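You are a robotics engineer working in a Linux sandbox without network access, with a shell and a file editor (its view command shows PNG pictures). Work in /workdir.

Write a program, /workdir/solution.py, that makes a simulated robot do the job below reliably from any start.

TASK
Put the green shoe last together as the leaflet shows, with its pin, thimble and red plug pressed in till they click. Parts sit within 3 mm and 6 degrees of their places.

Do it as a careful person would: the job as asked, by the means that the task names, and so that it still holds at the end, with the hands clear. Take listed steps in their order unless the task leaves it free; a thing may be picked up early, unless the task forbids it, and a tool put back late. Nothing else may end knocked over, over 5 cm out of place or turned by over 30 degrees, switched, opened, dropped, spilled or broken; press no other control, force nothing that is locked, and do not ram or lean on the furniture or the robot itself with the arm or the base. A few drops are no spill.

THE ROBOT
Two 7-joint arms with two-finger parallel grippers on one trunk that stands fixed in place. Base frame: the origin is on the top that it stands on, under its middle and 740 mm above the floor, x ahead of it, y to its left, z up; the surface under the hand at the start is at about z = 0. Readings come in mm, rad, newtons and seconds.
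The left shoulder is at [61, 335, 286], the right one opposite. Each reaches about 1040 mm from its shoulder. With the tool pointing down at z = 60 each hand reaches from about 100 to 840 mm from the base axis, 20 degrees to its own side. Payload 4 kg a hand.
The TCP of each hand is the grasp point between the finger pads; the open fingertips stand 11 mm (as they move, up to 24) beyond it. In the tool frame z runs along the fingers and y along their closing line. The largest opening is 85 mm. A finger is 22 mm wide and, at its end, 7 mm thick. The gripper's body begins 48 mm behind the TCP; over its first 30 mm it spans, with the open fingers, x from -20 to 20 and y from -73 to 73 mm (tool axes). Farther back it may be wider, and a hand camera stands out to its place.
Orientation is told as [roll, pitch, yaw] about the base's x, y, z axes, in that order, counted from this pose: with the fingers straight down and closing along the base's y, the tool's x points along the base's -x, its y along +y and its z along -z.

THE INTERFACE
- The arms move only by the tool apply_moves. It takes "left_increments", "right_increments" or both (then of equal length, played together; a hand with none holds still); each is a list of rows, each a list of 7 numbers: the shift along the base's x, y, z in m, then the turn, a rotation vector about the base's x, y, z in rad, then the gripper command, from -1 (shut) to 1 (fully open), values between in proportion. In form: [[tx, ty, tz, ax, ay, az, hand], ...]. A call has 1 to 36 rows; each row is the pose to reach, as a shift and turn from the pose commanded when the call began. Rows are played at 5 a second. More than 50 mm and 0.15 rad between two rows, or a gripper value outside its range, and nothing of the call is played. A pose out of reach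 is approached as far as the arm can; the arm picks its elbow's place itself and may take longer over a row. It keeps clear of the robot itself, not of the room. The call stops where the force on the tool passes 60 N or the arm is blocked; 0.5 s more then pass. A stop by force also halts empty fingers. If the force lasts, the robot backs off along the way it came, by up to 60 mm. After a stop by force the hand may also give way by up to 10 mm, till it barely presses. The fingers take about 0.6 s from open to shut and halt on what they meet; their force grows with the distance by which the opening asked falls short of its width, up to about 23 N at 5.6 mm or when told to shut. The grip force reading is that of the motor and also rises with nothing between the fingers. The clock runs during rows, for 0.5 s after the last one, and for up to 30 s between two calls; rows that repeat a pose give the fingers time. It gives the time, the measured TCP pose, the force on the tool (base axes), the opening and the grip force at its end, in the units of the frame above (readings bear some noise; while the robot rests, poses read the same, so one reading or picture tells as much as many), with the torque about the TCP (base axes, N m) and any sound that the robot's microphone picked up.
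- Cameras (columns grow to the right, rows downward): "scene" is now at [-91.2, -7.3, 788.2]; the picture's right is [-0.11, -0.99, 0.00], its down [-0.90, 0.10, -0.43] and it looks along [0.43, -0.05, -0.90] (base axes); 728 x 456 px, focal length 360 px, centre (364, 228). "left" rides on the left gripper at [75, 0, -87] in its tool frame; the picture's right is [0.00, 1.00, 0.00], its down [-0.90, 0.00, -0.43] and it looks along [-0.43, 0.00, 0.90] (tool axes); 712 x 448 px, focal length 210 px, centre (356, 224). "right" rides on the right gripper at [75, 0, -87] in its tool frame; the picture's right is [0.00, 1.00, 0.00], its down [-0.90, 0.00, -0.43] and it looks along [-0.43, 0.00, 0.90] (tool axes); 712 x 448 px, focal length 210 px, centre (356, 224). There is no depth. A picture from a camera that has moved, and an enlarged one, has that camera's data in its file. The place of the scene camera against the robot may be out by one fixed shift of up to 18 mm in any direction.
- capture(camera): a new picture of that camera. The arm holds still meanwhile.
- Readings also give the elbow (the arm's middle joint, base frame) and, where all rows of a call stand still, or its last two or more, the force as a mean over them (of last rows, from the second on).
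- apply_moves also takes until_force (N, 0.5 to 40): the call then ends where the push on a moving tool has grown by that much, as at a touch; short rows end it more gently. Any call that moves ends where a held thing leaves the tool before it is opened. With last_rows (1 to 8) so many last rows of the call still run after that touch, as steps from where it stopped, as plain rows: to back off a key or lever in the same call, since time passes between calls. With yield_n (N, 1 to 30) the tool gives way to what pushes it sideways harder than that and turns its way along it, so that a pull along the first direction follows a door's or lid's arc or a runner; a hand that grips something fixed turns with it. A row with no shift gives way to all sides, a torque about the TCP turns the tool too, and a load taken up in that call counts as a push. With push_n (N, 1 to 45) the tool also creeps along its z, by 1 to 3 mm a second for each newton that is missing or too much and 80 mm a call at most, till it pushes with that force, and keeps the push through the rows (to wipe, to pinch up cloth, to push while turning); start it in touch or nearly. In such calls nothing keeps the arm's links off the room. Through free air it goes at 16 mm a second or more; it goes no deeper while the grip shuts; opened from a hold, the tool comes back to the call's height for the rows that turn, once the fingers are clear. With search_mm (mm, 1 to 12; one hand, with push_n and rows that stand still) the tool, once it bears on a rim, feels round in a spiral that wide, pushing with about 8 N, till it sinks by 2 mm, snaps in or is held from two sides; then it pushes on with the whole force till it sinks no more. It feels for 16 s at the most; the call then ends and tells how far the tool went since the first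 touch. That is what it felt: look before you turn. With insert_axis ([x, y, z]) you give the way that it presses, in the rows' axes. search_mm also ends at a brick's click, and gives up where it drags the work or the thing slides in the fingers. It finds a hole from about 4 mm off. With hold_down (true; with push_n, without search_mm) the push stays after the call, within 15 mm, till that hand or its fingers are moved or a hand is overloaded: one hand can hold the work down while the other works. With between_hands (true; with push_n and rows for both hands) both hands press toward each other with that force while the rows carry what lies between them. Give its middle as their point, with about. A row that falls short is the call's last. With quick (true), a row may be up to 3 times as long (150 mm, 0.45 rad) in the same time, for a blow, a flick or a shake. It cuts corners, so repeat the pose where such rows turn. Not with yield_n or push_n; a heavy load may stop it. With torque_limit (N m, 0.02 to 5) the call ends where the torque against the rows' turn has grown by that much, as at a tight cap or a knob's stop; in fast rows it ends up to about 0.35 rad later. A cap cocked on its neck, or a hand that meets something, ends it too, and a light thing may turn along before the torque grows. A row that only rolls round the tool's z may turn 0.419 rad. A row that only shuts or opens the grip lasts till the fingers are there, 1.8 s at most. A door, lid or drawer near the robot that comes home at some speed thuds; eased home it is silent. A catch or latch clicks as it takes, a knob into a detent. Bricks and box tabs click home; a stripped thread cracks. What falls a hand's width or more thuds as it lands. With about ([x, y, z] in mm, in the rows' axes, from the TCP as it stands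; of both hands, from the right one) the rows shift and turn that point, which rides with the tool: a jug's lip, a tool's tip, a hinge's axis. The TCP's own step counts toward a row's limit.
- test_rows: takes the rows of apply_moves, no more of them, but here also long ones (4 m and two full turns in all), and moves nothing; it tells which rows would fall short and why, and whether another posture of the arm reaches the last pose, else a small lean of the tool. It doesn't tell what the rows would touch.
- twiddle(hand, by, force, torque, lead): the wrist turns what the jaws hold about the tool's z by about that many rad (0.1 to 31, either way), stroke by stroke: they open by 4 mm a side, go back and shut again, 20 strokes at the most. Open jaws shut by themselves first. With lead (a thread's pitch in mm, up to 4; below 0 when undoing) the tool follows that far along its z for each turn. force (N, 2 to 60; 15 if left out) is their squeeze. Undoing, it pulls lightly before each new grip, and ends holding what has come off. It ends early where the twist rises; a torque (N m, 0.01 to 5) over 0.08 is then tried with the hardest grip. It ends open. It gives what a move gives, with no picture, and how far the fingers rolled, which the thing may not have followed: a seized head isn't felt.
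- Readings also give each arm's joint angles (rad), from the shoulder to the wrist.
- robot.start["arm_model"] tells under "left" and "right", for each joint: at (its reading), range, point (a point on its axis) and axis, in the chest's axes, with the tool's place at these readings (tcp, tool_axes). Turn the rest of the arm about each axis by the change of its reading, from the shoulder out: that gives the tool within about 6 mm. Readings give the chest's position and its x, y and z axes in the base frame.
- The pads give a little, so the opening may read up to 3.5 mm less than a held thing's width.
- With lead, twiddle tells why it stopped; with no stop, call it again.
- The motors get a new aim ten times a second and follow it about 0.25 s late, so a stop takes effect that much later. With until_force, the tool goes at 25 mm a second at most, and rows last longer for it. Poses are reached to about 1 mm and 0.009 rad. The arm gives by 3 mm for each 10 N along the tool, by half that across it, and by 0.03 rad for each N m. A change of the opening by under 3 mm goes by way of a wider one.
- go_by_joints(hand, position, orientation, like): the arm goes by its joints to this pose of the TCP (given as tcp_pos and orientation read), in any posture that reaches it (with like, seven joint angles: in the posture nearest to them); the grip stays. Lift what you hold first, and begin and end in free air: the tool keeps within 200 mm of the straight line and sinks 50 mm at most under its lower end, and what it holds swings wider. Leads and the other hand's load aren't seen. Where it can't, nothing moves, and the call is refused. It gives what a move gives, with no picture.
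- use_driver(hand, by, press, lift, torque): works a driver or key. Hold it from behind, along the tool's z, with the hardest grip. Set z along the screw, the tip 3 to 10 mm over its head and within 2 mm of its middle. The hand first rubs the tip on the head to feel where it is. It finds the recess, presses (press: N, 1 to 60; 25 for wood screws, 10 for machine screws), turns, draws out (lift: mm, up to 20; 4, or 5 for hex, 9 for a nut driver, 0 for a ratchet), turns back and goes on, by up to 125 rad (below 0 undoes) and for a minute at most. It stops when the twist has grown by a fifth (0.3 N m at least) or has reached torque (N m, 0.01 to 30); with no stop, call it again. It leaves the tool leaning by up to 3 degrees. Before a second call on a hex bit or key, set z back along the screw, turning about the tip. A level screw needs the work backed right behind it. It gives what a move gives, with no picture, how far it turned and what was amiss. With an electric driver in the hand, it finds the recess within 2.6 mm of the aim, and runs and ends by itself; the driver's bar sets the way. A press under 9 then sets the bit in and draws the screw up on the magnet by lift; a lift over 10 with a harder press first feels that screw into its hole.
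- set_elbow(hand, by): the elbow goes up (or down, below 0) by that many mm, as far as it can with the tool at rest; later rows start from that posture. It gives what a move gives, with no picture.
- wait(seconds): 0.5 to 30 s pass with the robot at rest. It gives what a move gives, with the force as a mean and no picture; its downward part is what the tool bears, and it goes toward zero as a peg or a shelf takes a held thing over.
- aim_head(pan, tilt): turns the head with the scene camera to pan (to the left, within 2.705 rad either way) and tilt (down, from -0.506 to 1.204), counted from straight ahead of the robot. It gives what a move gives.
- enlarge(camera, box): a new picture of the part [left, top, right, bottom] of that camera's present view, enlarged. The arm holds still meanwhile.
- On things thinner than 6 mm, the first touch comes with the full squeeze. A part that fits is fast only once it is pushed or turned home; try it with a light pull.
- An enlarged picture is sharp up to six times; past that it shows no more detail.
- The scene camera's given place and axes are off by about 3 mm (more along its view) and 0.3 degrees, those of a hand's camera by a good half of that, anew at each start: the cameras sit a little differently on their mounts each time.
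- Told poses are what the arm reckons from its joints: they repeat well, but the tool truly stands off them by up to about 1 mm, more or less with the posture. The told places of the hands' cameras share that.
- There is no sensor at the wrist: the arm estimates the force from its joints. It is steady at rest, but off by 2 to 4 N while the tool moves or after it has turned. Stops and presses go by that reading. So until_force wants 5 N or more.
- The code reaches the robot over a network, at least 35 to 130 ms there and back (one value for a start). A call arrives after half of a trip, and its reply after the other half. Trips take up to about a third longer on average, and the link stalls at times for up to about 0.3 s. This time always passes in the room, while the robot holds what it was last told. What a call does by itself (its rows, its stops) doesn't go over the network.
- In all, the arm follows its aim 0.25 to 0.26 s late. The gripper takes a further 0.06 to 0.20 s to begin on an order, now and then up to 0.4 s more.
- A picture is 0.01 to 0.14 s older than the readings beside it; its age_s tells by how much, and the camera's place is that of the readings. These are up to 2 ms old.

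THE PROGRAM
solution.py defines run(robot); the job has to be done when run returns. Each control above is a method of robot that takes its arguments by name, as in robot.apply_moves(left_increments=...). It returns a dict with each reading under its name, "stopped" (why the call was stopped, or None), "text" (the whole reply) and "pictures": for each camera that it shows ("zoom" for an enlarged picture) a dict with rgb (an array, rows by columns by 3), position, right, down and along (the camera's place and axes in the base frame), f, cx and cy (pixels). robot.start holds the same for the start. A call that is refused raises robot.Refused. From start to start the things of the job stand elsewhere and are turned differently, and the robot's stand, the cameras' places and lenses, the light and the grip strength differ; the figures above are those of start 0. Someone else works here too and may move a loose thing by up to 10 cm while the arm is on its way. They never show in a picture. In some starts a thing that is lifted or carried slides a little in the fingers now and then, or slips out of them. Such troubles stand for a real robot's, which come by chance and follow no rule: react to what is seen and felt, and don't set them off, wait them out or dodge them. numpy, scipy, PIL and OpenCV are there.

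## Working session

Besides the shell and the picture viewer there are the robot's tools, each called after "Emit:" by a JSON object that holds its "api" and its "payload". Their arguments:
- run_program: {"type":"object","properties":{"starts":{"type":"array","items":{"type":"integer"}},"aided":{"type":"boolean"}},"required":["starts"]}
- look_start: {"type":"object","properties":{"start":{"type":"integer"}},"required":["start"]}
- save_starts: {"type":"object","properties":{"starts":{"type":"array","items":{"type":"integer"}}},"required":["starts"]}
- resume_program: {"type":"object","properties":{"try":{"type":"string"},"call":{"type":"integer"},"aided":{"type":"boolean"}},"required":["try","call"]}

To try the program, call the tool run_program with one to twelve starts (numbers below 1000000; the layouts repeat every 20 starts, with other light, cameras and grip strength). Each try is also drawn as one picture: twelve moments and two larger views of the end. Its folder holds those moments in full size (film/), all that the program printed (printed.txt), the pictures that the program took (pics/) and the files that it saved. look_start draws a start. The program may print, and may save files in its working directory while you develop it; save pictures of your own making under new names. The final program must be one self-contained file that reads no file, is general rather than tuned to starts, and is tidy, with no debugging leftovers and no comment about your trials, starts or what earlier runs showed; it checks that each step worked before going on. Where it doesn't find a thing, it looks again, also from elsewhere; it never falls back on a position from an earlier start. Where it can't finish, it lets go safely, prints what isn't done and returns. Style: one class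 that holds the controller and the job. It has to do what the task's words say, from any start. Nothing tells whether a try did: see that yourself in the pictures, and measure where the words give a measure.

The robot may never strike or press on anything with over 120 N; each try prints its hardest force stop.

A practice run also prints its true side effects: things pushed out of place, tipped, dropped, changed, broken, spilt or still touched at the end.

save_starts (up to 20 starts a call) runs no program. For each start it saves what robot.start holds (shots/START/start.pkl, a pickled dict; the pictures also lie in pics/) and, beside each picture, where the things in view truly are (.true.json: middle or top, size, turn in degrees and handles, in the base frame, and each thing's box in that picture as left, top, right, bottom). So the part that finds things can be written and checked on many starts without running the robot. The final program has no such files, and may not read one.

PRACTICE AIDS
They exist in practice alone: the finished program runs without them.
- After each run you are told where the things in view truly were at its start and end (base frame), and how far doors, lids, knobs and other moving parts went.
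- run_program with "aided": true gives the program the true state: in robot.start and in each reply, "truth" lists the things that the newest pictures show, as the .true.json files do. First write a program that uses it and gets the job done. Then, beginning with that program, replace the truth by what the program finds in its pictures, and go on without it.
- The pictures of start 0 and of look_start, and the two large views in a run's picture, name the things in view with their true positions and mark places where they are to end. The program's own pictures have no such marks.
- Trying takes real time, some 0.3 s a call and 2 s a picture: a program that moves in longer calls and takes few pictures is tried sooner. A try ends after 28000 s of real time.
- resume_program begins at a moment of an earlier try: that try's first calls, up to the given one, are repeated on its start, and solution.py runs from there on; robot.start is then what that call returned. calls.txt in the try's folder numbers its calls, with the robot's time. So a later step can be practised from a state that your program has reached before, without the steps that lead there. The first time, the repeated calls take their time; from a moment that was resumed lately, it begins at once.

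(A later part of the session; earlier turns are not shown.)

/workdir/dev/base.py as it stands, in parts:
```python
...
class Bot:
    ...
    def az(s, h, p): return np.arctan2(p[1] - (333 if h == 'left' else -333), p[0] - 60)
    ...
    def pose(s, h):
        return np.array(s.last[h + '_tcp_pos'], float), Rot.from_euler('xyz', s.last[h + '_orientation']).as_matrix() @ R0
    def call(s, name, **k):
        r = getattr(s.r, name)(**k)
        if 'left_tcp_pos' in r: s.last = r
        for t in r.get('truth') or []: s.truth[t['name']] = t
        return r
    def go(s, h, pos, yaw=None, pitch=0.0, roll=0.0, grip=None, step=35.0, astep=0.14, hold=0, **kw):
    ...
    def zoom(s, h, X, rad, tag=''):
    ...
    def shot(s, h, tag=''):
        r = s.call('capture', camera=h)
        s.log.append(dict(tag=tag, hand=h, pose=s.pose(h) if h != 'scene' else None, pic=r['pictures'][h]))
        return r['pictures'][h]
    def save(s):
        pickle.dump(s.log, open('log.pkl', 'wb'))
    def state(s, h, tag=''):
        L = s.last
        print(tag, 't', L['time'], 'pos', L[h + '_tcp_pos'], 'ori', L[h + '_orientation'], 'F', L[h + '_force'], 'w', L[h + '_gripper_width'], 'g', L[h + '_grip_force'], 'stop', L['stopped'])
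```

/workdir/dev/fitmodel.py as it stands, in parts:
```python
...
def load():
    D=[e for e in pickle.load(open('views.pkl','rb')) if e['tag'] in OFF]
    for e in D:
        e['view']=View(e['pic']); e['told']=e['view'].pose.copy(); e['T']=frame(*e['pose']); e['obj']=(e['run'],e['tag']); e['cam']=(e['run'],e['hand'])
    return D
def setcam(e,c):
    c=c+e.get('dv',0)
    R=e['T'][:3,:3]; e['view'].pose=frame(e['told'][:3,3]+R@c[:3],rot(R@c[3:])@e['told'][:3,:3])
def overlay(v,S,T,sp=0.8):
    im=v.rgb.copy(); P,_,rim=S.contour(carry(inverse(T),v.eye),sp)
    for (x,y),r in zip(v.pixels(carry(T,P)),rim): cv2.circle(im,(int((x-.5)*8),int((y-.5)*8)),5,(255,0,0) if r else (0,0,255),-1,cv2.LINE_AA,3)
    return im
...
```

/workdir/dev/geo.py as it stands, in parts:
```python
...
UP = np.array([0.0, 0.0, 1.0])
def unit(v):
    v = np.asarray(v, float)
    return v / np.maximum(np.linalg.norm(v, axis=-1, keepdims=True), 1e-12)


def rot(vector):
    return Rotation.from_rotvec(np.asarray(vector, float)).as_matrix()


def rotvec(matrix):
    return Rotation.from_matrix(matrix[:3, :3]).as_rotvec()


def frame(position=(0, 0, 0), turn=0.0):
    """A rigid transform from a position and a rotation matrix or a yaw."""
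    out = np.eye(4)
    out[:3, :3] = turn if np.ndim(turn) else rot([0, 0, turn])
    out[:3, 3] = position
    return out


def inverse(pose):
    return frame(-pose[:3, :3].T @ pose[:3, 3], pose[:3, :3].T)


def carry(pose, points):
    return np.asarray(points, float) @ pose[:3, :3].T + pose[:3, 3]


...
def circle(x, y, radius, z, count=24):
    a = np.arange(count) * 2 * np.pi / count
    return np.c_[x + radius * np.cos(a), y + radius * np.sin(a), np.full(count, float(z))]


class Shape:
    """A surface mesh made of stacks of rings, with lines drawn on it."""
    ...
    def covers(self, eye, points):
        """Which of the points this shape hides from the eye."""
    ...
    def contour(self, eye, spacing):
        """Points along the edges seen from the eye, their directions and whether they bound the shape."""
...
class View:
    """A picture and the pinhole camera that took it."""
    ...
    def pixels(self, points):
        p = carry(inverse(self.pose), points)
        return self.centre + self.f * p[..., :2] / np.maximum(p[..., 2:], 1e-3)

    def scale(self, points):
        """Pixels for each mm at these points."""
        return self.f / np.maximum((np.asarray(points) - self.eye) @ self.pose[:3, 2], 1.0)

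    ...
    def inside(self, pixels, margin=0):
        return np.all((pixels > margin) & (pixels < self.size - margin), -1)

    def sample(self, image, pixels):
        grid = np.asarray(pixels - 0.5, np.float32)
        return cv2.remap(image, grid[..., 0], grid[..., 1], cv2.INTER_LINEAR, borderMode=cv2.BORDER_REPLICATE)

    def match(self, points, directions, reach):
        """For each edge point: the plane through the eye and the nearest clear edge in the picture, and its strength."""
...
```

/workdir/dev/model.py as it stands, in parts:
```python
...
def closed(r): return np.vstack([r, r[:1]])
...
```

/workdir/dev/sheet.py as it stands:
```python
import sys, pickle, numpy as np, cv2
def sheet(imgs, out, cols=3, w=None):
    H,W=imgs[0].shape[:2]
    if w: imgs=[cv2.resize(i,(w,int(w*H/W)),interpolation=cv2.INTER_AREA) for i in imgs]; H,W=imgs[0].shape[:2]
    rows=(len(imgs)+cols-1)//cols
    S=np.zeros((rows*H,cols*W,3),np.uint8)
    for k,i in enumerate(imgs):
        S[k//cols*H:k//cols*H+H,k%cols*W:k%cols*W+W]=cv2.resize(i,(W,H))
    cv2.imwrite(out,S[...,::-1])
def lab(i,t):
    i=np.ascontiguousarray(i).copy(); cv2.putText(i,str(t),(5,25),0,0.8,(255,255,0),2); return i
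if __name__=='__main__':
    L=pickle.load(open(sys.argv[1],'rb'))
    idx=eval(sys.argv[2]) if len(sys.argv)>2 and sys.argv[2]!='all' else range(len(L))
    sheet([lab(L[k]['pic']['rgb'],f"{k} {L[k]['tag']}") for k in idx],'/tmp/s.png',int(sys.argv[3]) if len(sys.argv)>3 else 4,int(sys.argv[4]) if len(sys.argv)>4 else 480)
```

Emit:
{"api": "run_program", "payload": {"starts": [15], "aided": true}}

```text
start 15: the program ran to its end; ended at 115 s after 69 calls; force stops 0; side effects: none; picture: runs/005_start15/film.png
truly, at the start (base frame, mm): last forepart middle [291.0, -70.0, 23.0], turned -138.0 degrees; last heel part middle [376.0, 112.0, 39.0], turned -35.0 degrees; instep block middle [237.0, 247.0, 21.0], turned -25.0 degrees; lock pin middle [433.0, -138.0, 17.0], turned -152.0 degrees; steel thimble middle [461.0, -233.0, 16.0], turned -160.0 degrees; size plug middle [281.0, -226.0, 7.0], turned 82.0 degrees; fittings holder middle [376.0, -320.0, 8.0], turned -90.0 degrees; leaflet middle [623.0, -80.0, 133.0], turned -90.0 degrees; parts bin middle [601.0, -525.0, 63.0], turned -94.0 degrees
truly, at the end (base frame, mm): last forepart middle [291.0, -70.0, 23.0], turned -138.0 degrees; last heel part middle [376.0, 112.0, 39.0], turned -35.0 degrees; instep block middle [237.0, 247.0, 21.0], turned -25.0 degrees; lock pin middle [433.0, -138.0, 17.0], turned -152.0 degrees; steel thimble middle [461.0, -233.0, 16.0], turned -160.0 degrees; size plug middle [281.0, -226.0, 7.0], turned 82.0 degrees; fittings holder middle [376.0, -320.0, 8.0], turned -90.0 degrees; leaflet middle [623.0, -80.0, 133.0], turned -90.0 degrees

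 right 240 [ 0.14  0.63 -1.32  1.89  0.67  1.17  0.34] [303.0, -307.2, 629.1]
 right 180 [ 0.25  0.47 -1.04  1.89  0.47  1.05 -0.48] [242.1, -292.9, 663.0]
 right 120 [ 0.44  0.36 -0.73  1.9   0.29  0.99 -1.34] [193.9, -275.0, 681.1]
 right 60 [ 0.62  0.31 -0.48  1.9   0.18  0.96 -2.27] [167.0, -261.9, 687.0]
 right 30 [ 0.71  0.3  -0.36  1.91  0.13  0.96 -2.75] [155.1, -255.9, 688.9]
 right 15 [ 0.73  0.29 -0.34  1.91  0.12  0.96 -3.  ] [152.8, -255.2, 688.9]
 right 90 [ 0.51  0.34 -0.63  1.9   0.24  0.98 -1.8 ] [182.1, -270.0, 684.0]
 right 180 [ 0.26  0.46 -1.02  1.89  0.45  1.04 -0.46] [237.9, -291.9, 664.9]
 right 300 [ 0.1   0.84 -1.57  1.89  0.87  1.35  1.18] [370.0, -308.9, 569.9]
up right 300 [ 0.57  0.32 -0.54  1.9   0.2   0.96  1.89] [172.1, -264.9, 685.9]
 t 50.7 pos [259.6, -19.5, 199.4] ori [0.004, 0.0, -0.049] F [0.7, 0.2, 0.5] w 85.3 g 0.0 stop None
 right 300 [ 0.63  0.44 -0.49  2.01  0.3   0.75  1.8 ] [208.0, -231.1, 666.9]
 right 300 [ 0.55  0.32 -0.56  1.91  0.2   0.96  1.88] [173.1, -268.0, 686.1]
 right 300 [ 0.64  0.44 -0.47  2.01  0.28  0.75  1.81] [205.0, -229.8, 668.0]
 right 300 [ 0.58  0.32 -0.54  1.9   0.2   0.97  1.89] [172.1, -265.2, 686.1]
 right 300 [ 0.63  0.45 -0.49  2.01  0.3   0.76  1.79] [208.1, -229.0, 667.2]
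 right 300 [ 0.56  0.32 -0.56  1.9   0.21  0.97  1.88] [174.0, -265.9, 686.0]
 t 67.5 pos [330.3, -20.0, 169.8] ori [0.002, -0.002, 3.138] F [-1.8, 1.3, 0.0] w 85.3 g 0.1 stop None
 t 74.6 pos [330.3, -19.8, 170.1] ori [0.002, -0.002, -1.572] F [0.0, 1.2, -0.4] w 85.3 g 0.1 stop None
 t 77.0 pos [330.3, -19.8, 170.1] ori [0.002, -0.002, -1.572] F [0.0, 0.8, -0.2] w 43.2 g 0.1 stop None
 t 79.4 pos [330.3, -19.8, 170.1] ori [0.002, -0.002, -1.572] F [-0.3, 0.8, -0.4] w 0.0 g 26.0 stop None
 t 87.0 pos [329.9, -19.9, 169.6] ori [0.002, 0.003, 0.002] F [-0.5, 0.5, -1.1] w 85.3 g 0.1 stop None
 t 100.0 pos [299.9, -100.4, 250.2] ori [0.003, 0.004, -3.142] F [-1.9, 1.1, -0.5] w 85.3 g 0.0 stop None
 t 102.4 pos [299.9, -100.4, 250.1] ori [0.003, 0.004, -3.142] F [-2.2, 1.3, -0.4] w 64.4 g 0.0 stop None
 t 104.8 pos [299.9, -100.4, 250.1] ori [0.003, 0.004, -3.142] F [-2.1, 0.8, -0.4] w 42.3 g 0.1 stop None
 t 107.2 pos [299.9, -100.4, 250.1] ori [0.003, 0.004, -3.142] F [-2.7, 0.8, -0.5] w 21.2 g 0.0 stop None
 t 109.4 pos [299.9, -100.4, 250.0] ori [0.003, 0.004, -3.14] F [-2.3, 0.9, -0.4] w 12.5 g 0.0 stop None
 t 111.6 pos [299.9, -100.4, 250.0] ori [0.003, 0.004, -3.14] F [-1.9, 0.7, -0.3] w 0.0 g 24.9 stop None
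```

```bash
cd /workdir; head -10 runs/005_start15/printed.txt | cut -c1-700; python3 dev/sheet.py runs/005_start15/log.pkl "[0,1,3,4,5,9,10,11,12]" 3 540
```

```text
 left 180 [-0.2   0.06  0.12  1.69 -0.01  1.39  0.03] [83.0, 340.1, 705.9]
 right 180 [-0.83  0.09 -0.56  1.68  0.04  1.39 -0.04] [77.9, -359.0, 704.9]
{'stopped': None, 'text': 'every row is in reach', 'every row is in reach': '', 'truth': [{'name': 'last forepart', 'centre': [291.0, -70.0, 23.0], 'size': [136.0, 75.0, 45.0], 'yaw': -138.0, 'tilt': 0, 'foot_top_z': [0.0, 45.0]}, {'name': 'last heel part', 'centre': [376.0, 112.0, 39.0], 'size': [109.0, 63.0, 78.0], 'yaw': -35.0, 'tilt': 0, 'foot_top_z': [0.0, 78.0]}, {'name': 'instep block', 'centre': [237.0, 247.0, 21.0], 'size': [76.0, 54.0, 42.0], 'yaw': -25.0, 'tilt': 0, 'foot_top_z': [0.0, 42.0]}, {'name': 'lock pin', 'centre': [433.0, -138.0, 17.0], 'size': [13.0, 13.0, 34.0], 'yaw': -152.0, 'tilt': 0, 'foot_top_z': [0.0, 34.0]}, {'name': 'steel thimble', 'centre': [461.0, -233.0, 16
 right 180 [ 0.25  0.46 -1.03  1.9   0.46  1.04 -0.47] [238.0, -293.9, 665.1]
 right 220 [ 0.16  0.57 -1.23  1.89  0.6   1.12  0.08] [282.0, -305.1, 642.9]
 right 260 [ 0.11  0.7  -1.42  1.89  0.74  1.23  0.62] [326.9, -312.1, 611.1]
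 right 300 [ 0.1   0.84 -1.57  1.89  0.87  1.36  1.17] [369.0, -309.0, 571.0]
 right 330 [ 0.12  0.95 -1.68  1.89  0.95  1.47  1.61] [397.0, -300.9, 536.1]
 right 345 [ 0.13  0.99 -1.72  1.89  0.98  1.52  1.83] [408.0, -297.1, 520.9]
 right 300 [ 0.11  0.84 -1.56  1.88  0.86  1.36  1.18] [368.1, -306.9, 571.0]
```

View /tmp/s.png

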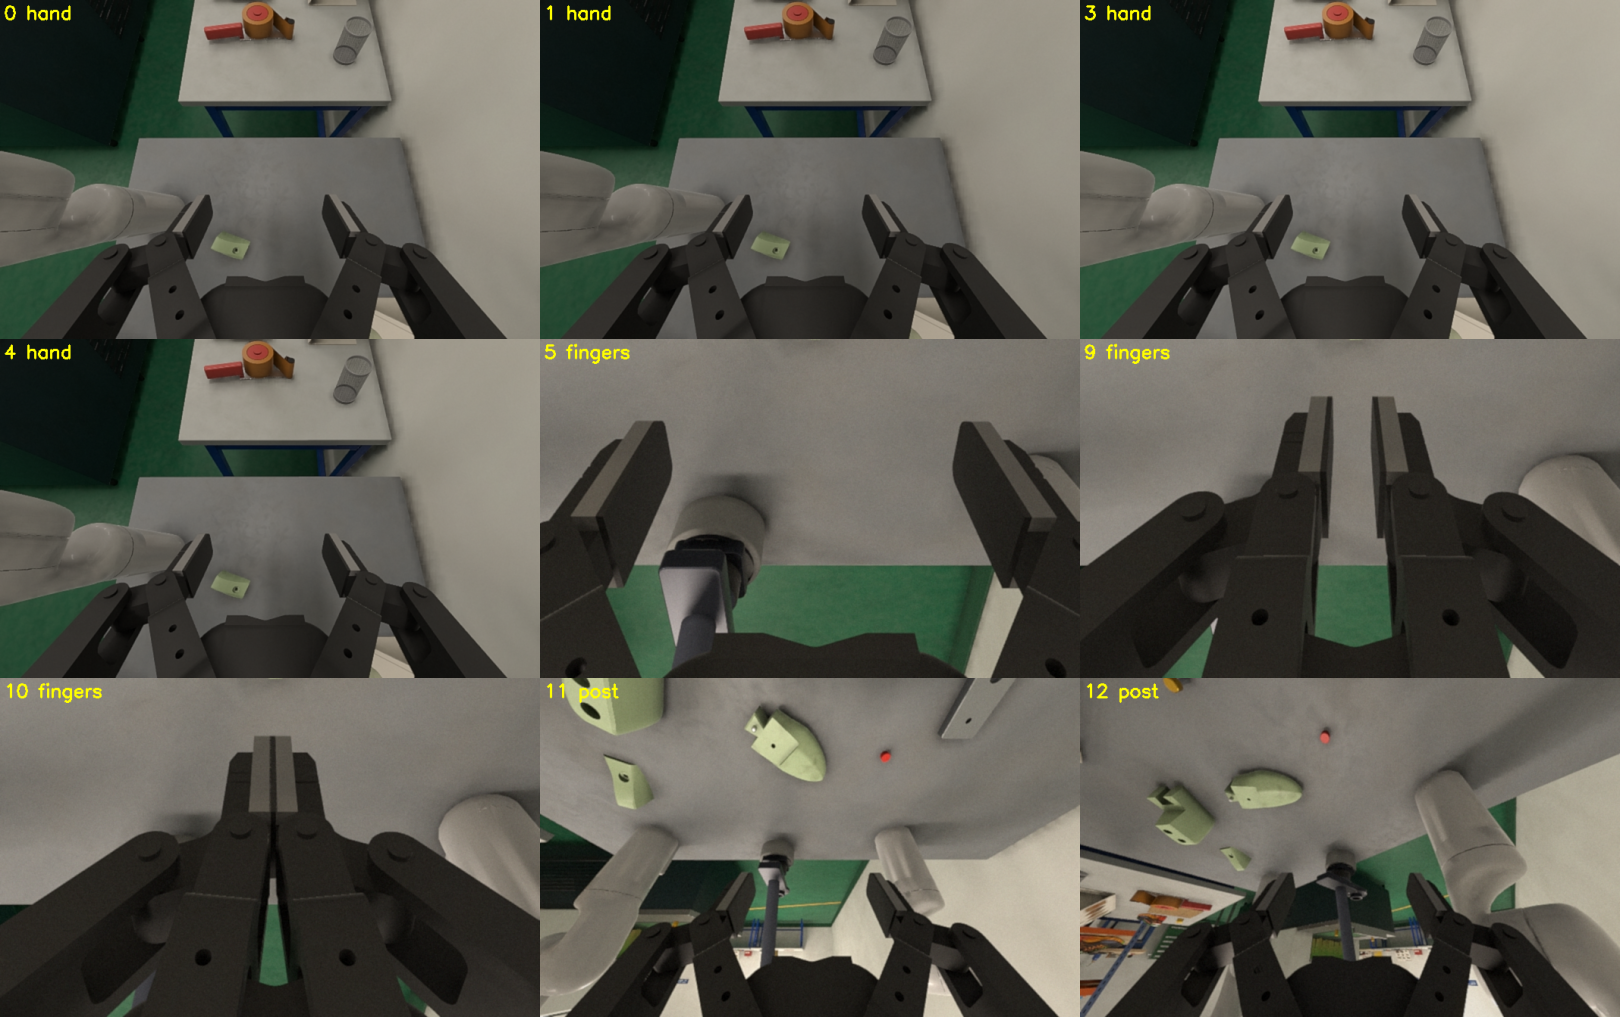

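```bash
cd /workdir/dev; cat > e4.py <<'EOF'
def run(robot):
    b = Bot(robot)
    try:
        for h in ('left', 'right'):
            sg = 1 if h == 'left' else -1
            p = b.pose(h)[0]
            b.go(h, [p[0], p[1], 340])
            q = [380, sg * 430, 340]
            b.go(h, q, b.az(h, q) + np.pi)
        h = 'right'; q = [330, -120, 150]
        b.go('left', [330, 250, 230], 1.5 * np.pi, pitch=-0.9)
        for yaw in (np.pi, 1.5 * np.pi):
            b.go(h, q, yaw)
            for g in ((1, -0.3, -1) if yaw > 4 and yaw < 5 else (1,)):
                b.go(h, q, yaw, grip=g, hold=6); b.state(h); b.state('left')
                b.zoom('left', np.array(q) + [0, 0, 100], 150, 'hand')
                b.log[-1]['other'] = b.pose(h)
        b.go(h, [380, -430, 340], np.pi, grip=1)
        b.go('left', [130, 170, 200], 1.4 * np.pi, pitch=-0.7)
        b.shot('left', 'post')
        b.go('left', [330, 50, 200], 1.05 * np.pi, pitch=-0.7)
        b.shot('left', 'post')
        b.go('left', [380, 430, 340], np.pi)
        b.go(h, [330, -150, 250], np.pi)
        for nm in ('lock pin', 'steel thimble', 'size plug'):
            X = np.array(b.truth[nm]['centre'])
            for dx, dy, yaw in ((-70, 0, 2 * np.pi), (-90, -100, 2 * np.pi), (-60,60,1.7*np.pi)) if nm != 'size plug' else ((60, 0, np.pi), (60, 100, np.pi), (0,-60,1.5*np.pi)):
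                b.go(h, [X[0] + dx, X[1] + dy, 120], yaw)
                b.go(h, [X[0] + dx, X[1] + dy, 75], yaw, hold=2)
                b.zoom(h, X, 24, nm)
                b.go(h, [X[0] + dx, X[1] + dy, 120], yaw)
        for h in ('right', 'left'):
            for g in (1, 0.5, 0, -0.5, -0.7):
                b.go(h, [330, -150 if h == 'right' else 330, 250], np.pi, grip=g, hold=6)
                r = b.call('enlarge', camera=h, box=[216, 215, 496, 390]); b.log.append(dict(tag='fingers', hand=h, pose=b.pose(h), pic=r['pictures']['zoom'], w=b.last[h + '_gripper_width']))
    finally:
        b.save()
EOF
cat base.py e4.py > ../solution.py
```

```text
(no output)
```

Emit:
{"api": "run_program", "payload": {"starts": [15], "aided": true}}

```text
start 15: the program ran to its end; ended at 121 s after 81 calls; force stops 0; side effects: none; picture: runs/006_start15/film.png
truly, at the start (base frame, mm): last forepart middle [291.0, -70.0, 23.0], turned -138.0 degrees; last heel part middle [376.0, 112.0, 39.0], turned -35.0 degrees; instep block middle [237.0, 247.0, 21.0], turned -25.0 degrees; lock pin middle [433.0, -138.0, 17.0], turned -152.0 degrees; steel thimble middle [461.0, -233.0, 16.0], turned -160.0 degrees; size plug middle [281.0, -226.0, 7.0], turned 82.0 degrees; fittings holder middle [376.0, -320.0, 8.0], turned -90.0 degrees; leaflet middle [623.0, -80.0, 133.0], turned -90.0 degrees; parts bin middle [601.0, -525.0, 63.0], turned -94.0 degrees
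truly, at the end (base frame, mm): last forepart middle [291.0, -70.0, 23.0], turned -138.0 degrees; last heel part middle [376.0, 112.0, 39.0], turned -35.0 degrees; instep block middle [237.0, 247.0, 21.0], turned -25.0 degrees; lock pin middle [433.0, -138.0, 17.0], turned -152.0 degrees; steel thimble middle [461.0, -233.0, 16.0], turned -160.0 degrees; size plug middle [281.0, -226.0, 7.0], turned 82.0 degrees; fittings holder middle [376.0, -320.0, 8.0], turned -90.0 degrees; leaflet middle [623.0, -80.0, 133.0], turned -90.0 degrees
 t 24.2 pos [329.6, -120.3, 150.0] ori [-0.002, 0.003, 3.138] F [-0.6, 0.8, -1.1] w 85.3 g 0.2 stop None
 t 24.2 pos [330.4, 249.7, 230.1] ori [-0.004, -0.899, -1.569] F [-1.0, 4.5, 7.0] w 85.3 g 0.0 stop None
 t 29.3 pos [330.1, -120.2, 150.3] ori [0.002, -0.004, -1.572] F [-0.1, -0.1, -0.5] w 85.3 g 0.1 stop None
 t 29.3 pos [330.4, 249.8, 230.1] ori [-0.003, -0.899, -1.569] F [-0.5, 5.3, 8.3] w 85.3 g 0.0 stop None
 t 31.9 pos [330.1, -120.2, 150.3] ori [0.002, -0.004, -1.572] F [0.3, 0.4, -0.5] w 29.6 g 0.0 stop None
 t 31.9 pos [330.4, 249.7, 230.1] ori [-0.003, -0.899, -1.567] F [-0.6, 5.2, 8.5] w 85.3 g 0.1 stop None
 t 34.3 pos [330.1, -120.2, 150.3] ori [0.002, -0.004, -1.572] F [-0.1, 0.4, -0.2] w 0.0 g 27.9 stop None
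 t 34.3 pos [330.4, 249.8, 230.1] ori [-0.003, -0.899, -1.567] F [-0.5, 5.3, 9.0] w 85.3 g 0.0 stop None
short left [48.2 19.8  7.7] ['left hand out of reach, approached as far as the arm can: row 6 (row 6: joint 4 at its end (1 is at the shoulder); short by 22.0 mm and 0.035 rad)']
```

```bash
cd /workdir/dev; cat > /tmp/q.py <<'EOF'
import sys; sys.path.insert(0,'/workdir/dev')
import pickle
from geo import *
from sheet import *
L=pickle.load(open('/workdir/runs/006_start15/log.pkl','rb'))
def rect(v,o,u,w,us,vs,st=50):
    U,V=np.meshgrid(us,vs); X=np.array(o)+U[...,None]*np.array(u)+V[...,None]*np.array(w)
    im=v.sample(v.rgb,v.pixels(X)); im=np.uint8(255*(im/255.)**0.6); o=im.copy()
    for t in range(-500,900,st):
        if us.min()<=t<=us.max(): c=int(np.argmin(abs(us-t))); cv2.line(o,(c,0),(c,2000),(255,255,0),1); [cv2.putText(k,str(t),(c+1,12),0,.4,(255,0,0)) for k in (im,o)]
        if vs.min()<=t<=vs.max(): c=int(np.argmin(abs(vs-t))); cv2.line(o,(0,c),(2000,c),(255,255,0),1); [cv2.putText(k,str(t),(0,c-2),0,.4,(255,0,0)) for k in (im,o)]
    return cv2.addWeighted(im,.6,o,.4,0)
ims=[]
us=np.arange(-110,110,.55); vs=np.arange(240,-35,-.55)
for k in range(4):
    e=L[k]; v=View(e['pic']); p,R=e['other']
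    u=R[:,0] if k==0 else R[:,1]
    ims.append(rect(v,p,u,-R[:,2],us,vs,20))
a=np.hstack(ims)
ims=[]
ims.append(rect(View(L[4]['pic']),[0,0,0],[1,0,0],[0,0,1],np.arange(-200,200,1.),np.arange(450,-50,-1.),50))
ims.append(rect(View(L[5]['pic']),[0,0,0],[0,1,0],[0,0,1],np.arange(-200,200,1.),np.arange(450,-50,-1.),50))
sm=[]
for k in range(6,15):
    e=L[k]; v=View(e['pic']); X=np.array([*e['truth']['centre'][:2],0]); d=v.eye-X; d[2]=0; d=unit(d); u=np.cross(UP,d)
    sm.append(rect(v,X,u,UP,np.arange(-16,16,.12),np.arange(50,-10,-.12),5))
ims+= [sm[1],sm[4],sm[7]]
b=np.hstack(ims)
W=min(a.shape[1],b.shape[1]); cv2.imwrite('/tmp/s.png',np.vstack([a[:,:W],b[:,:W]])[...,::-1])
EOF
python3 /tmp/q.py; cp /tmp/q.py rect2.py
```

```text
(no output)
```

View /tmp/s.png

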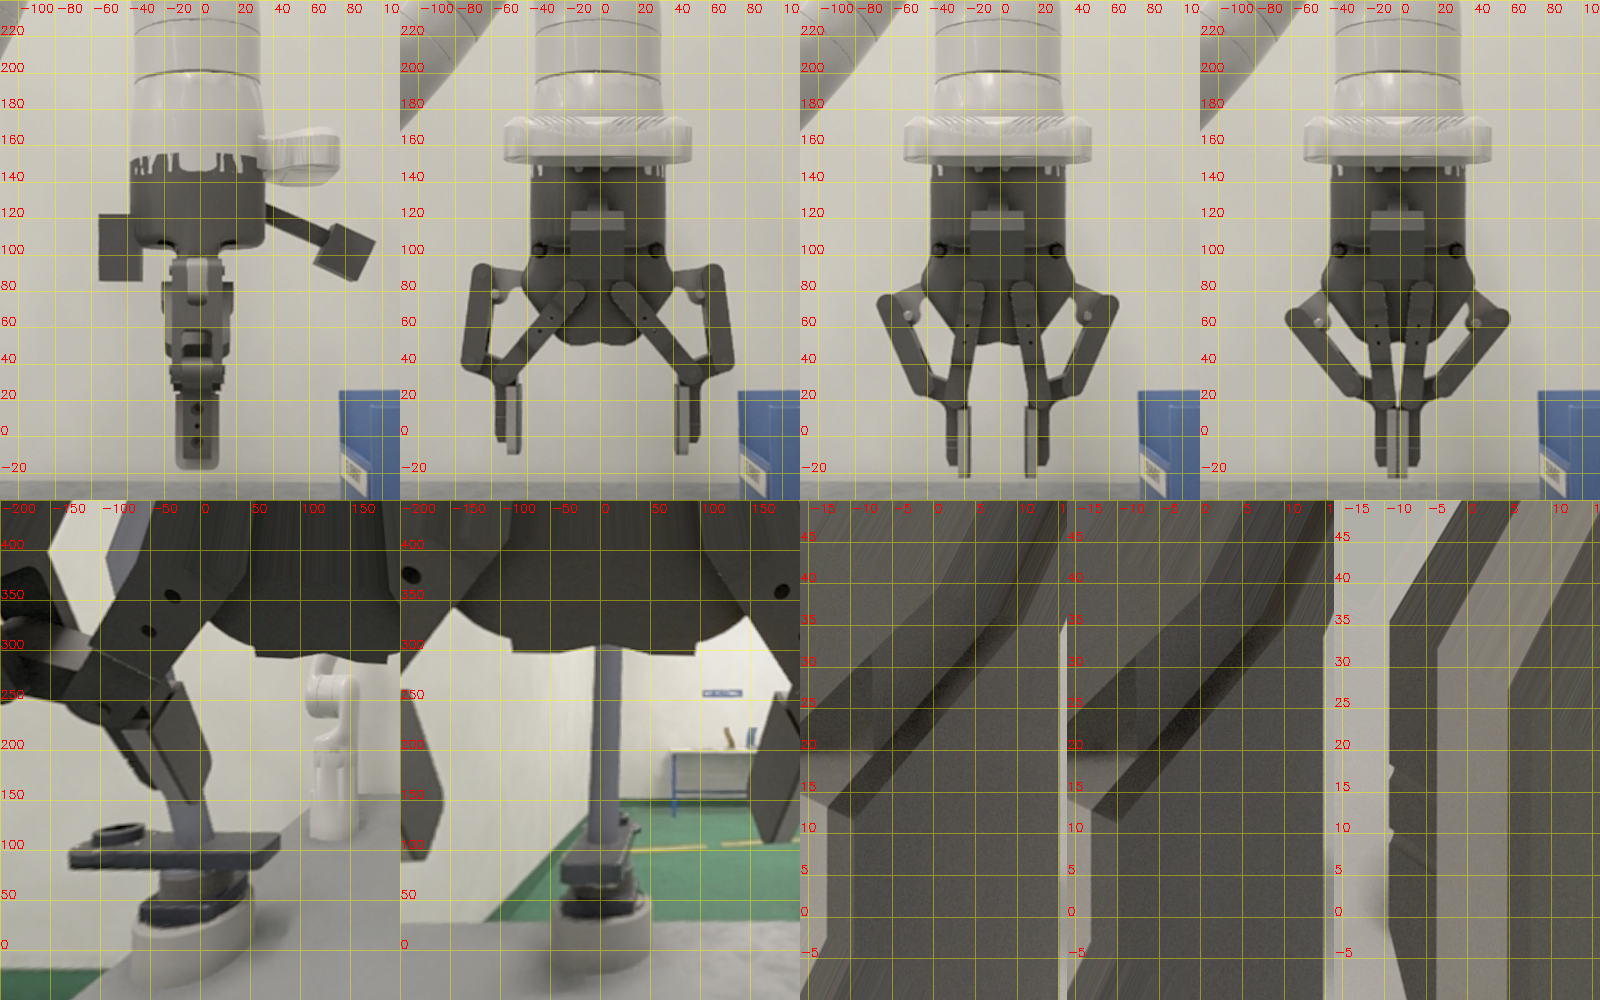

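```bash
cd /workdir/dev
cat >> geo.py <<'EOF'


def box(low, high):
    (a, b, c), (d, e, f) = low, high
    return [[(a, b, z), (d, b, z), (d, e, z), (a, e, z)] for z in (c, f)]


def fit(shape, views, pose, spread, reaches, screens=()):
    """Move a shape till its edges lie on those in the views.

    spread is the doubt about the given pose (mm along and rad about the base's axes, at the shape's middle);
    screens are (shape, pose) pairs that may hide it. Gives the pose and the share of its edges that were found.
    """
    first, stiffness, share = pose, np.diag(np.asarray(spread, float) ** -2), 0.0
    for reach in reaches:
        middle = carry(pose, shape.middle)
        offset = np.r_[middle - carry(first, shape.middle), rotvec(pose @ inverse(first))]
        matrix, pull, hits = stiffness.copy(), stiffness @ offset, []
        for view in views:
            points, directions, _ = shape.contour(carry(inverse(pose), view.eye), shape.radius / 45)
            points, directions = carry(pose, points), directions @ pose[:3, :3].T
            seen = view.inside(view.pixels(points), 4)
            for other, place in screens:
                back = inverse(place)
                seen &= ~other.covers(carry(back, view.eye), carry(back, points))
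            if seen.sum() < 12:
                continue
            points, grain = points[seen], 1 / view.scale(middle)
            planes, strength = view.match(points, directions[seen], reach)
            miss = np.sum(planes * (points - view.eye), 1)
            weight = strength / (1 + (miss / max(0.35 * reach, grain)) ** 2) ** 2 / (0.5 + 3 * grain) ** 2
            slopes = np.c_[planes, np.cross(points - middle, planes)]
            matrix += slopes.T @ (slopes * weight[:, None])
            pull += slopes.T @ (weight * miss)
            hits.append(np.minimum(1, 3 * strength) * (abs(miss) < 0.3 + grain))
        if not hits:
            return pose, 0.0
        step = -np.linalg.solve(matrix, pull)
        turn = rot(step[3:])
        pose = frame(middle + step[:3] - turn @ middle, turn) @ pose
        share = np.concatenate(hits).mean()
    return pose, share
EOF
cat > /tmp/q.py <<'EOF'
import sys; sys.path.insert(0,'/workdir/dev')
import pickle
from fitmodel import *
table,p,cams,objs=pickle.load(open('fit.pkl','rb'))
ims=[]
def pad(sg,w,tip):
    ring=lambda y:[(-11,y,tip-37.5),(11,y,tip-37.5),(11,y,tip-2),(9,y,tip),(-9,y,tip),(-11,y,tip-2)]
    return [ring(sg*w/2),ring(sg*(w/2+7))]
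for run in ('006_start15',):
  for e in pickle.load(open(f'../runs/{run}/log.pkl','rb')):
    if e['tag']!='fingers': continue
    e['view']=View(e['pic']); e['told']=e['view'].pose.copy(); e['T']=frame(*e['pose']); setcam(e,cams[('004_start15',e['hand'])])
    w=e['w']; tip=10.5-43+np.sqrt(57.1**2-(w/2-4.9)**2); o=[]; v=e['view']
    for sg in (-1,1):
        S=Shape([pad(sg,w,tip)])
        T,s=fit(S,[v],e['T'],[3,3,3,1e-4,1e-4,1e-4],[2,2,1,1,.5,.5]); o+=[(inverse(e['T'])@T)[:3,3].round(2),round(s,2)]
        v.rgb=overlay(v,S,T)
    print(e['hand'],w,round(tip,1),o); ims.append(np.uint8(255*(v.rgb/255.)**.7))
ims=[ims[0],ims[4]]
L=pickle.load(open('../runs/004_start18/log.pkl','rb'))
sheet(ims,'/tmp/s.png',2)
EOF
python3 /tmp/q.py
```

```text
right 85.3 10.3 [array([-1.02, -0.82,  1.55]), np.float32(0.92), array([-1.23,  0.55,  1.75]), np.float32(0.89)]
right 64.4 17.7 [array([-1.24, -0.7 ,  1.5 ]), np.float32(0.94), array([-1.33,  0.38,  1.8 ]), np.float32(0.93)]
right 42.3 22.2 [array([-1.7 , -0.75,  1.85]), np.float32(0.92), array([-1.6 ,  0.31,  1.8 ]), np.float32(0.93)]
right 21.2 24.3 [array([-1.99, -0.61,  1.95]), np.float32(0.9), array([-1.9 ,  0.16,  1.87]), np.float32(0.9)]
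right 12.5 24.6 [array([-2.02, -0.33,  1.86]), np.float32(0.91), array([-2.04, -0.09,  1.87]), np.float32(0.93)]
left 85.3 10.3 [array([-0.13,  0.46, -0.53]), np.float32(0.68), array([-0.97,  1.36,  1.6 ]), np.float32(0.79)]
left 64.4 17.7 [array([-1.4 ,  0.03,  1.7 ]), np.float32(0.81), array([-1.17,  1.24,  1.58]), np.float32(0.86)]
left 42.3 22.2 [array([-1.47,  0.17,  1.64]), np.float32(0.86), array([-1.6 ,  1.22,  1.74]), np.float32(0.86)]
left 21.2 24.3 [array([-1.78,  0.3 ,  1.82]), np.float32(0.86), array([-1.79,  1.05,  1.76]), np.float32(0.85)]
left 12.5 24.6 [array([-1.91,  0.57,  1.85]), np.float32(0.86), array([-1.94,  0.77,  1.87]), np.float32(0.87)]
```

View /tmp/s.png

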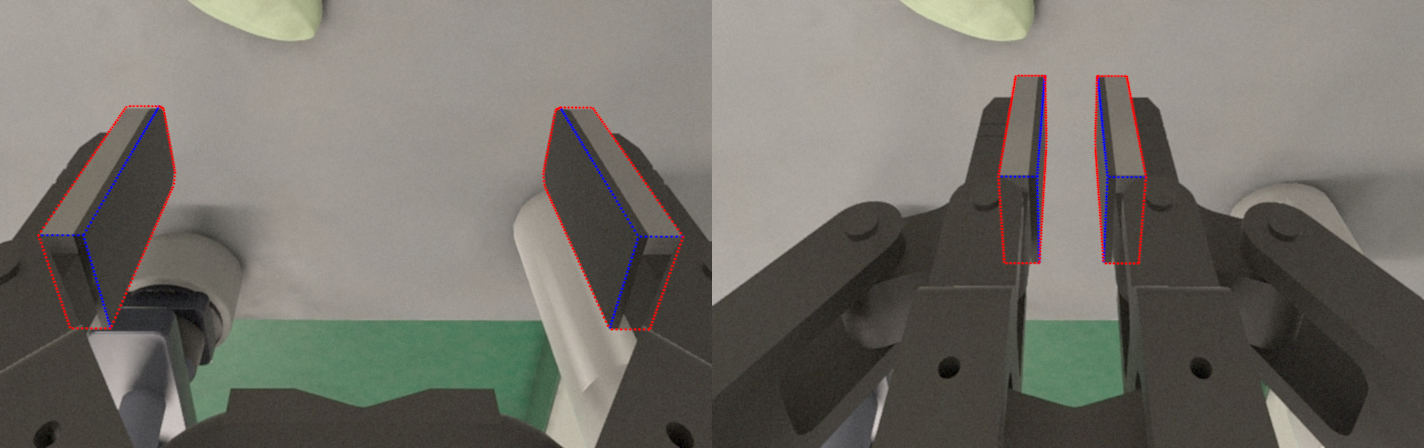

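```bash
cd /workdir/dev; cat > /tmp/q.py <<'EOF'
import sys; sys.path.insert(0,'/workdir/dev')
import pickle, json
from fitmodel import *
def pad(sg,w,tip):
    ring=lambda y:[(-11,y,tip-37.5),(11,y,tip-37.5),(11,y,tip-2),(9,y,tip),(-9,y,tip),(-11,y,tip-2)]
    return [ring(sg*w/2),ring(sg*(w/2+7))]
R0=np.diag([-1.,1,-1]); S=Shape([pad(-1,85.1,11),pad(1,85.1,11)]); O=[]
for i in range(20):
    s=pickle.load(open(f'../shots/{i}/start.pkl','rb'))
    for h in ('left','right'):
        T=frame(s[h+'_tcp_pos'],Rotation.from_euler('xyz',s[h+'_orientation']).as_matrix()@R0); v=View(s['pictures'][h])
        F,sc=fit(S,[v],T,[3,3,3,1e-4,1e-4,1e-4],[4,4,3,2,1,1,1]); O.append([*(inverse(T)@F)[:3,3],sc,*(inverse(T)@v.pose)[:3,3],v.f])
O=np.array(O); np.set_printoptions(suppress=True,linewidth=150); print(O.mean(0).round(2),O.std(0).round(2),O.min(0).round(1),O.max(0).round(1),sep='\n')
leaf=Shape([[[(0,y,0),(193,y,0),(137,y,264),(135,y,265)] for y in (-210,210)]])
bin_=Shape([[[(-117.5,y,0),(117.5,y,0),(117.5,y,125),(-85,y,125),(-117.5,y,70),(-117.5,y,35)] for y in (-75,75)]])
hold=Shape([box((-66,-24,0),(66,24,16))],[closed(circle(0,0,7.5,16))])
ims=[]
for i,c in ((0,'right'),(9,'right'),(8,'scene'),(13,'left')):
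    s=pickle.load(open(f'../shots/{i}/start.pkl','rb')); t={x['name']:x for x in json.load(open(f'../shots/{i}/pics/000_scene.true.json'))['things']}
    v=View(s['pictures'][c]); 
    for nm,S,off in (('leaflet',leaf,(-96.5,0,0)),('parts bin',bin_,(0,0,0)),('fittings holder',hold,(0,0,0))):
        T=frame([*t[nm]['centre'][:2],0],np.radians(t[nm]['yaw']+90))@frame(off); v.rgb=overlay(v,S,T,6)
    ims.append(v.rgb)
sheet(ims,'/tmp/s.png',2)
EOF
python3 /tmp/q.py
```

```text
[  0.43  -0.11  -0.06   0.66  75.07  -0.06 -87.91 210.4 ]
[0.91 0.99 1.15 0.1  0.54 0.49 1.29 0.  ]
[ -1.2  -2.2  -2.9   0.4  74.   -1.1 -89.8 210.4]
[  3.2   1.5   1.8   0.8  76.1   0.9 -86.5 210.4]
```

View /tmp/s.png

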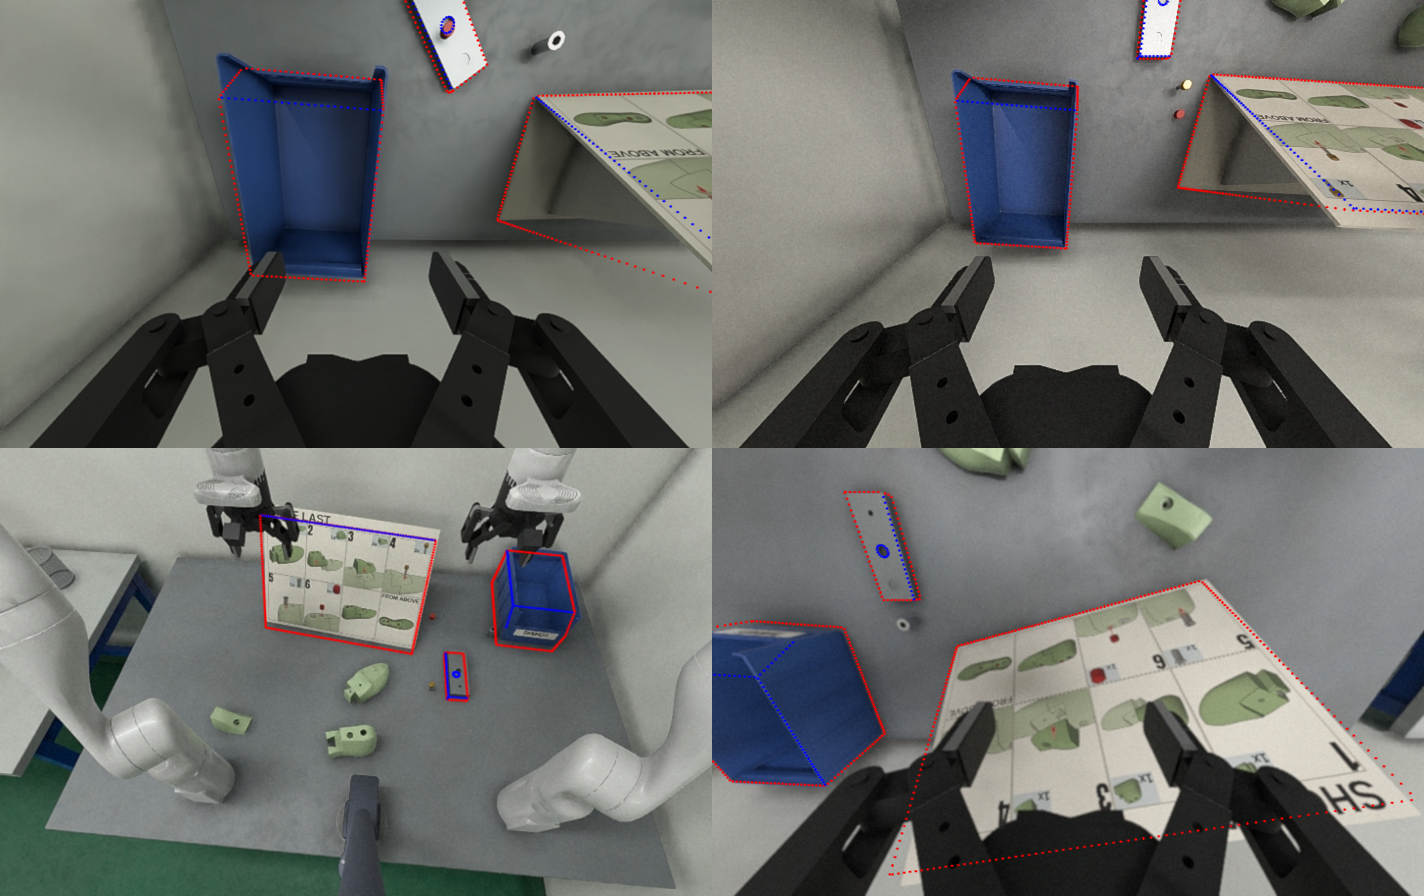

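```bash
cd /workdir/dev; cat > /tmp/q.py <<'EOF'
import sys; sys.path.insert(0,'/workdir/dev')
import pickle, json
from fitmodel import *
V=[]
for i in range(20):
    s=pickle.load(open(f'../shots/{i}/start.pkl','rb')); t={x['name']:x for x in json.load(open(f'../shots/{i}/pics/000_scene.true.json'))['things']}['leaflet']
    T=frame([*t['centre'][:2],0],np.radians(t['yaw']+90))@frame((-96.5,0,0))
    V.append(([View(s['pictures'][c]) for c in ('left','right')],T))
for tx in (165,175,180,185,190):
  for tz in (262,265):
    S=Shape([[[(0,y,1),(1.5,y,0),(tx+1.5,y,tz-1),(tx,y,tz)] for y in (-210,210)]])
    o=[fit(S,vs,T,[3,3,1e-3,1e-5,1e-5,.01],[8,4,2]) for vs,T in V]
    print(tx,tz,np.mean([x[1] for x in o]).round(3),np.median([(inverse(T)@x[0])[:2,3] for x,(_,T) in zip(o,V)],0).round(1))
EOF
python3 /tmp/q.py
cat > /tmp/q.py <<'EOF'
import sys; sys.path.insert(0,'/workdir/dev')
import pickle, json
from geo import *
for i in range(20):
    s=pickle.load(open(f'../shots/{i}/start.pkl','rb')); t={x['name']:x for x in json.load(open(f'../shots/{i}/pics/000_scene.true.json'))['things']}
    v=View(s['pictures']['scene']); o=[v.f]
    tb=np.median(v.sample(v.rgb,v.pixels(np.array([[(x,y,0) for x in range(100,300,10) for y in range(-250,250,10)]]))).reshape(-1,3),0); o.append(tb)
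    for nm in ('last forepart','parts bin','leaflet'):
        u=v.pixels(np.array(t[nm]['centre'])).astype(int); o.append(np.median(v.rgb[u[1]-4:u[1]+5,u[0]-4:u[0]+5].reshape(-1,3),0))
    if i%2==0: print(i,*o)
EOF
python3 /tmp/q.py
```

```text
165 262 0.526 [0.1 0.9]
165 265 0.538 [0.1 1.1]
175 262 0.497 [0. 1.]
175 265 0.507 [0. 1.]
180 262 0.486 [0.  0.6]
180 265 0.497 [0.1 0.8]
185 262 0.482 [0.1 0.6]
185 265 0.493 [0.1 0.6]
190 262 0.479 [0.1 0.6]
190 265 0.483 [0.1 0.7]
0 360.2 [ 98. 100.  96.] [146. 160. 119.] [28. 47. 81.] [128. 124. 109.]
2 280.5 [118. 121. 124.] [199. 213. 179.] [27. 44. 83.] [190. 183. 173.]
4 339.4 [ 97. 102.  98.] [156. 174. 138.] [32. 53. 93.] [164. 162. 146.]
6 300.5 [124. 131. 131.] [173. 195. 154.] [30. 51. 90.] [159. 166. 146.]Traceback (most recent call last):
  File "/tmp/q.py", line 9, in <module>
    u=v.pixels(np.array(t[nm]['centre'])).astype(int); o.append(np.median(v.rgb[u[1]-4:u[1]+5,u[0]-4:u[0]+5].reshape(-1,3),0))
                        ~^^^^
KeyError: 'parts bin'
```

```bash
cd /workdir/dev; cat > /tmp/q.py <<'EOF'
import sys; sys.path.insert(0,'/workdir/dev')
import pickle, json
from fitmodel import *
V=[]
for i in range(20):
    s=pickle.load(open(f'../shots/{i}/start.pkl','rb')); t={x['name']:x for x in json.load(open(f'../shots/{i}/pics/000_scene.true.json'))['things']}['leaflet']
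    T=frame([*t['centre'][:2],0],np.radians(t['yaw']+90))@frame((-96.5,0,0))
    V.append(([View(s['pictures'][c]) for c in ('left','right')],T))
for tx in (140,146,150,154,158,162):
  for tz in (262,265):
    S=Shape([[[(0,y,1),(1.5,y,0),(tx+1.5,y,tz-1),(tx,y,tz)] for y in (-210,210)]])
    o=[fit(S,vs,T,[3,3,1e-3,1e-5,1e-5,.01],[8,4,2]) for vs,T in V]
    print(tx,tz,np.mean([x[1] for x in o]).round(3),np.median([(inverse(T)@x[0])[:2,3] for x,(_,T) in zip(o,V)],0).round(1))
print([pickle.load(open(f'../shots/{i}/start.pkl','rb'))['pictures']['scene']['f'] for i in range(20)])
EOF
python3 /tmp/q.py
```

```text
140 262 0.587 [0.2 0. ]
140 265 0.58 [ 0.2 -0. ]
146 262 0.604 [0.1 0.2]
146 265 0.622 [0.1 0.2]
150 262 0.632 [0.2 0.8]
150 265 0.669 [0.2 0.4]
154 262 0.651 [0.2 1.1]
154 265 0.685 [-0.1  1. ]
158 262 0.631 [-0.1  1.1]
158 265 0.581 [-0.   1.1]
162 262 0.544 [-0.   1.3]
162 265 0.547 [-0.   1.2]
[360.2, 366.4, 280.5, 370.6, 339.4, 345.2, 300.5, 286.6, 353.4, 342.6, 352.6, 331.6, 295.0, 309.3, 343.5, 294.5, 345.3, 357.0, 282.8, 301.4]
```

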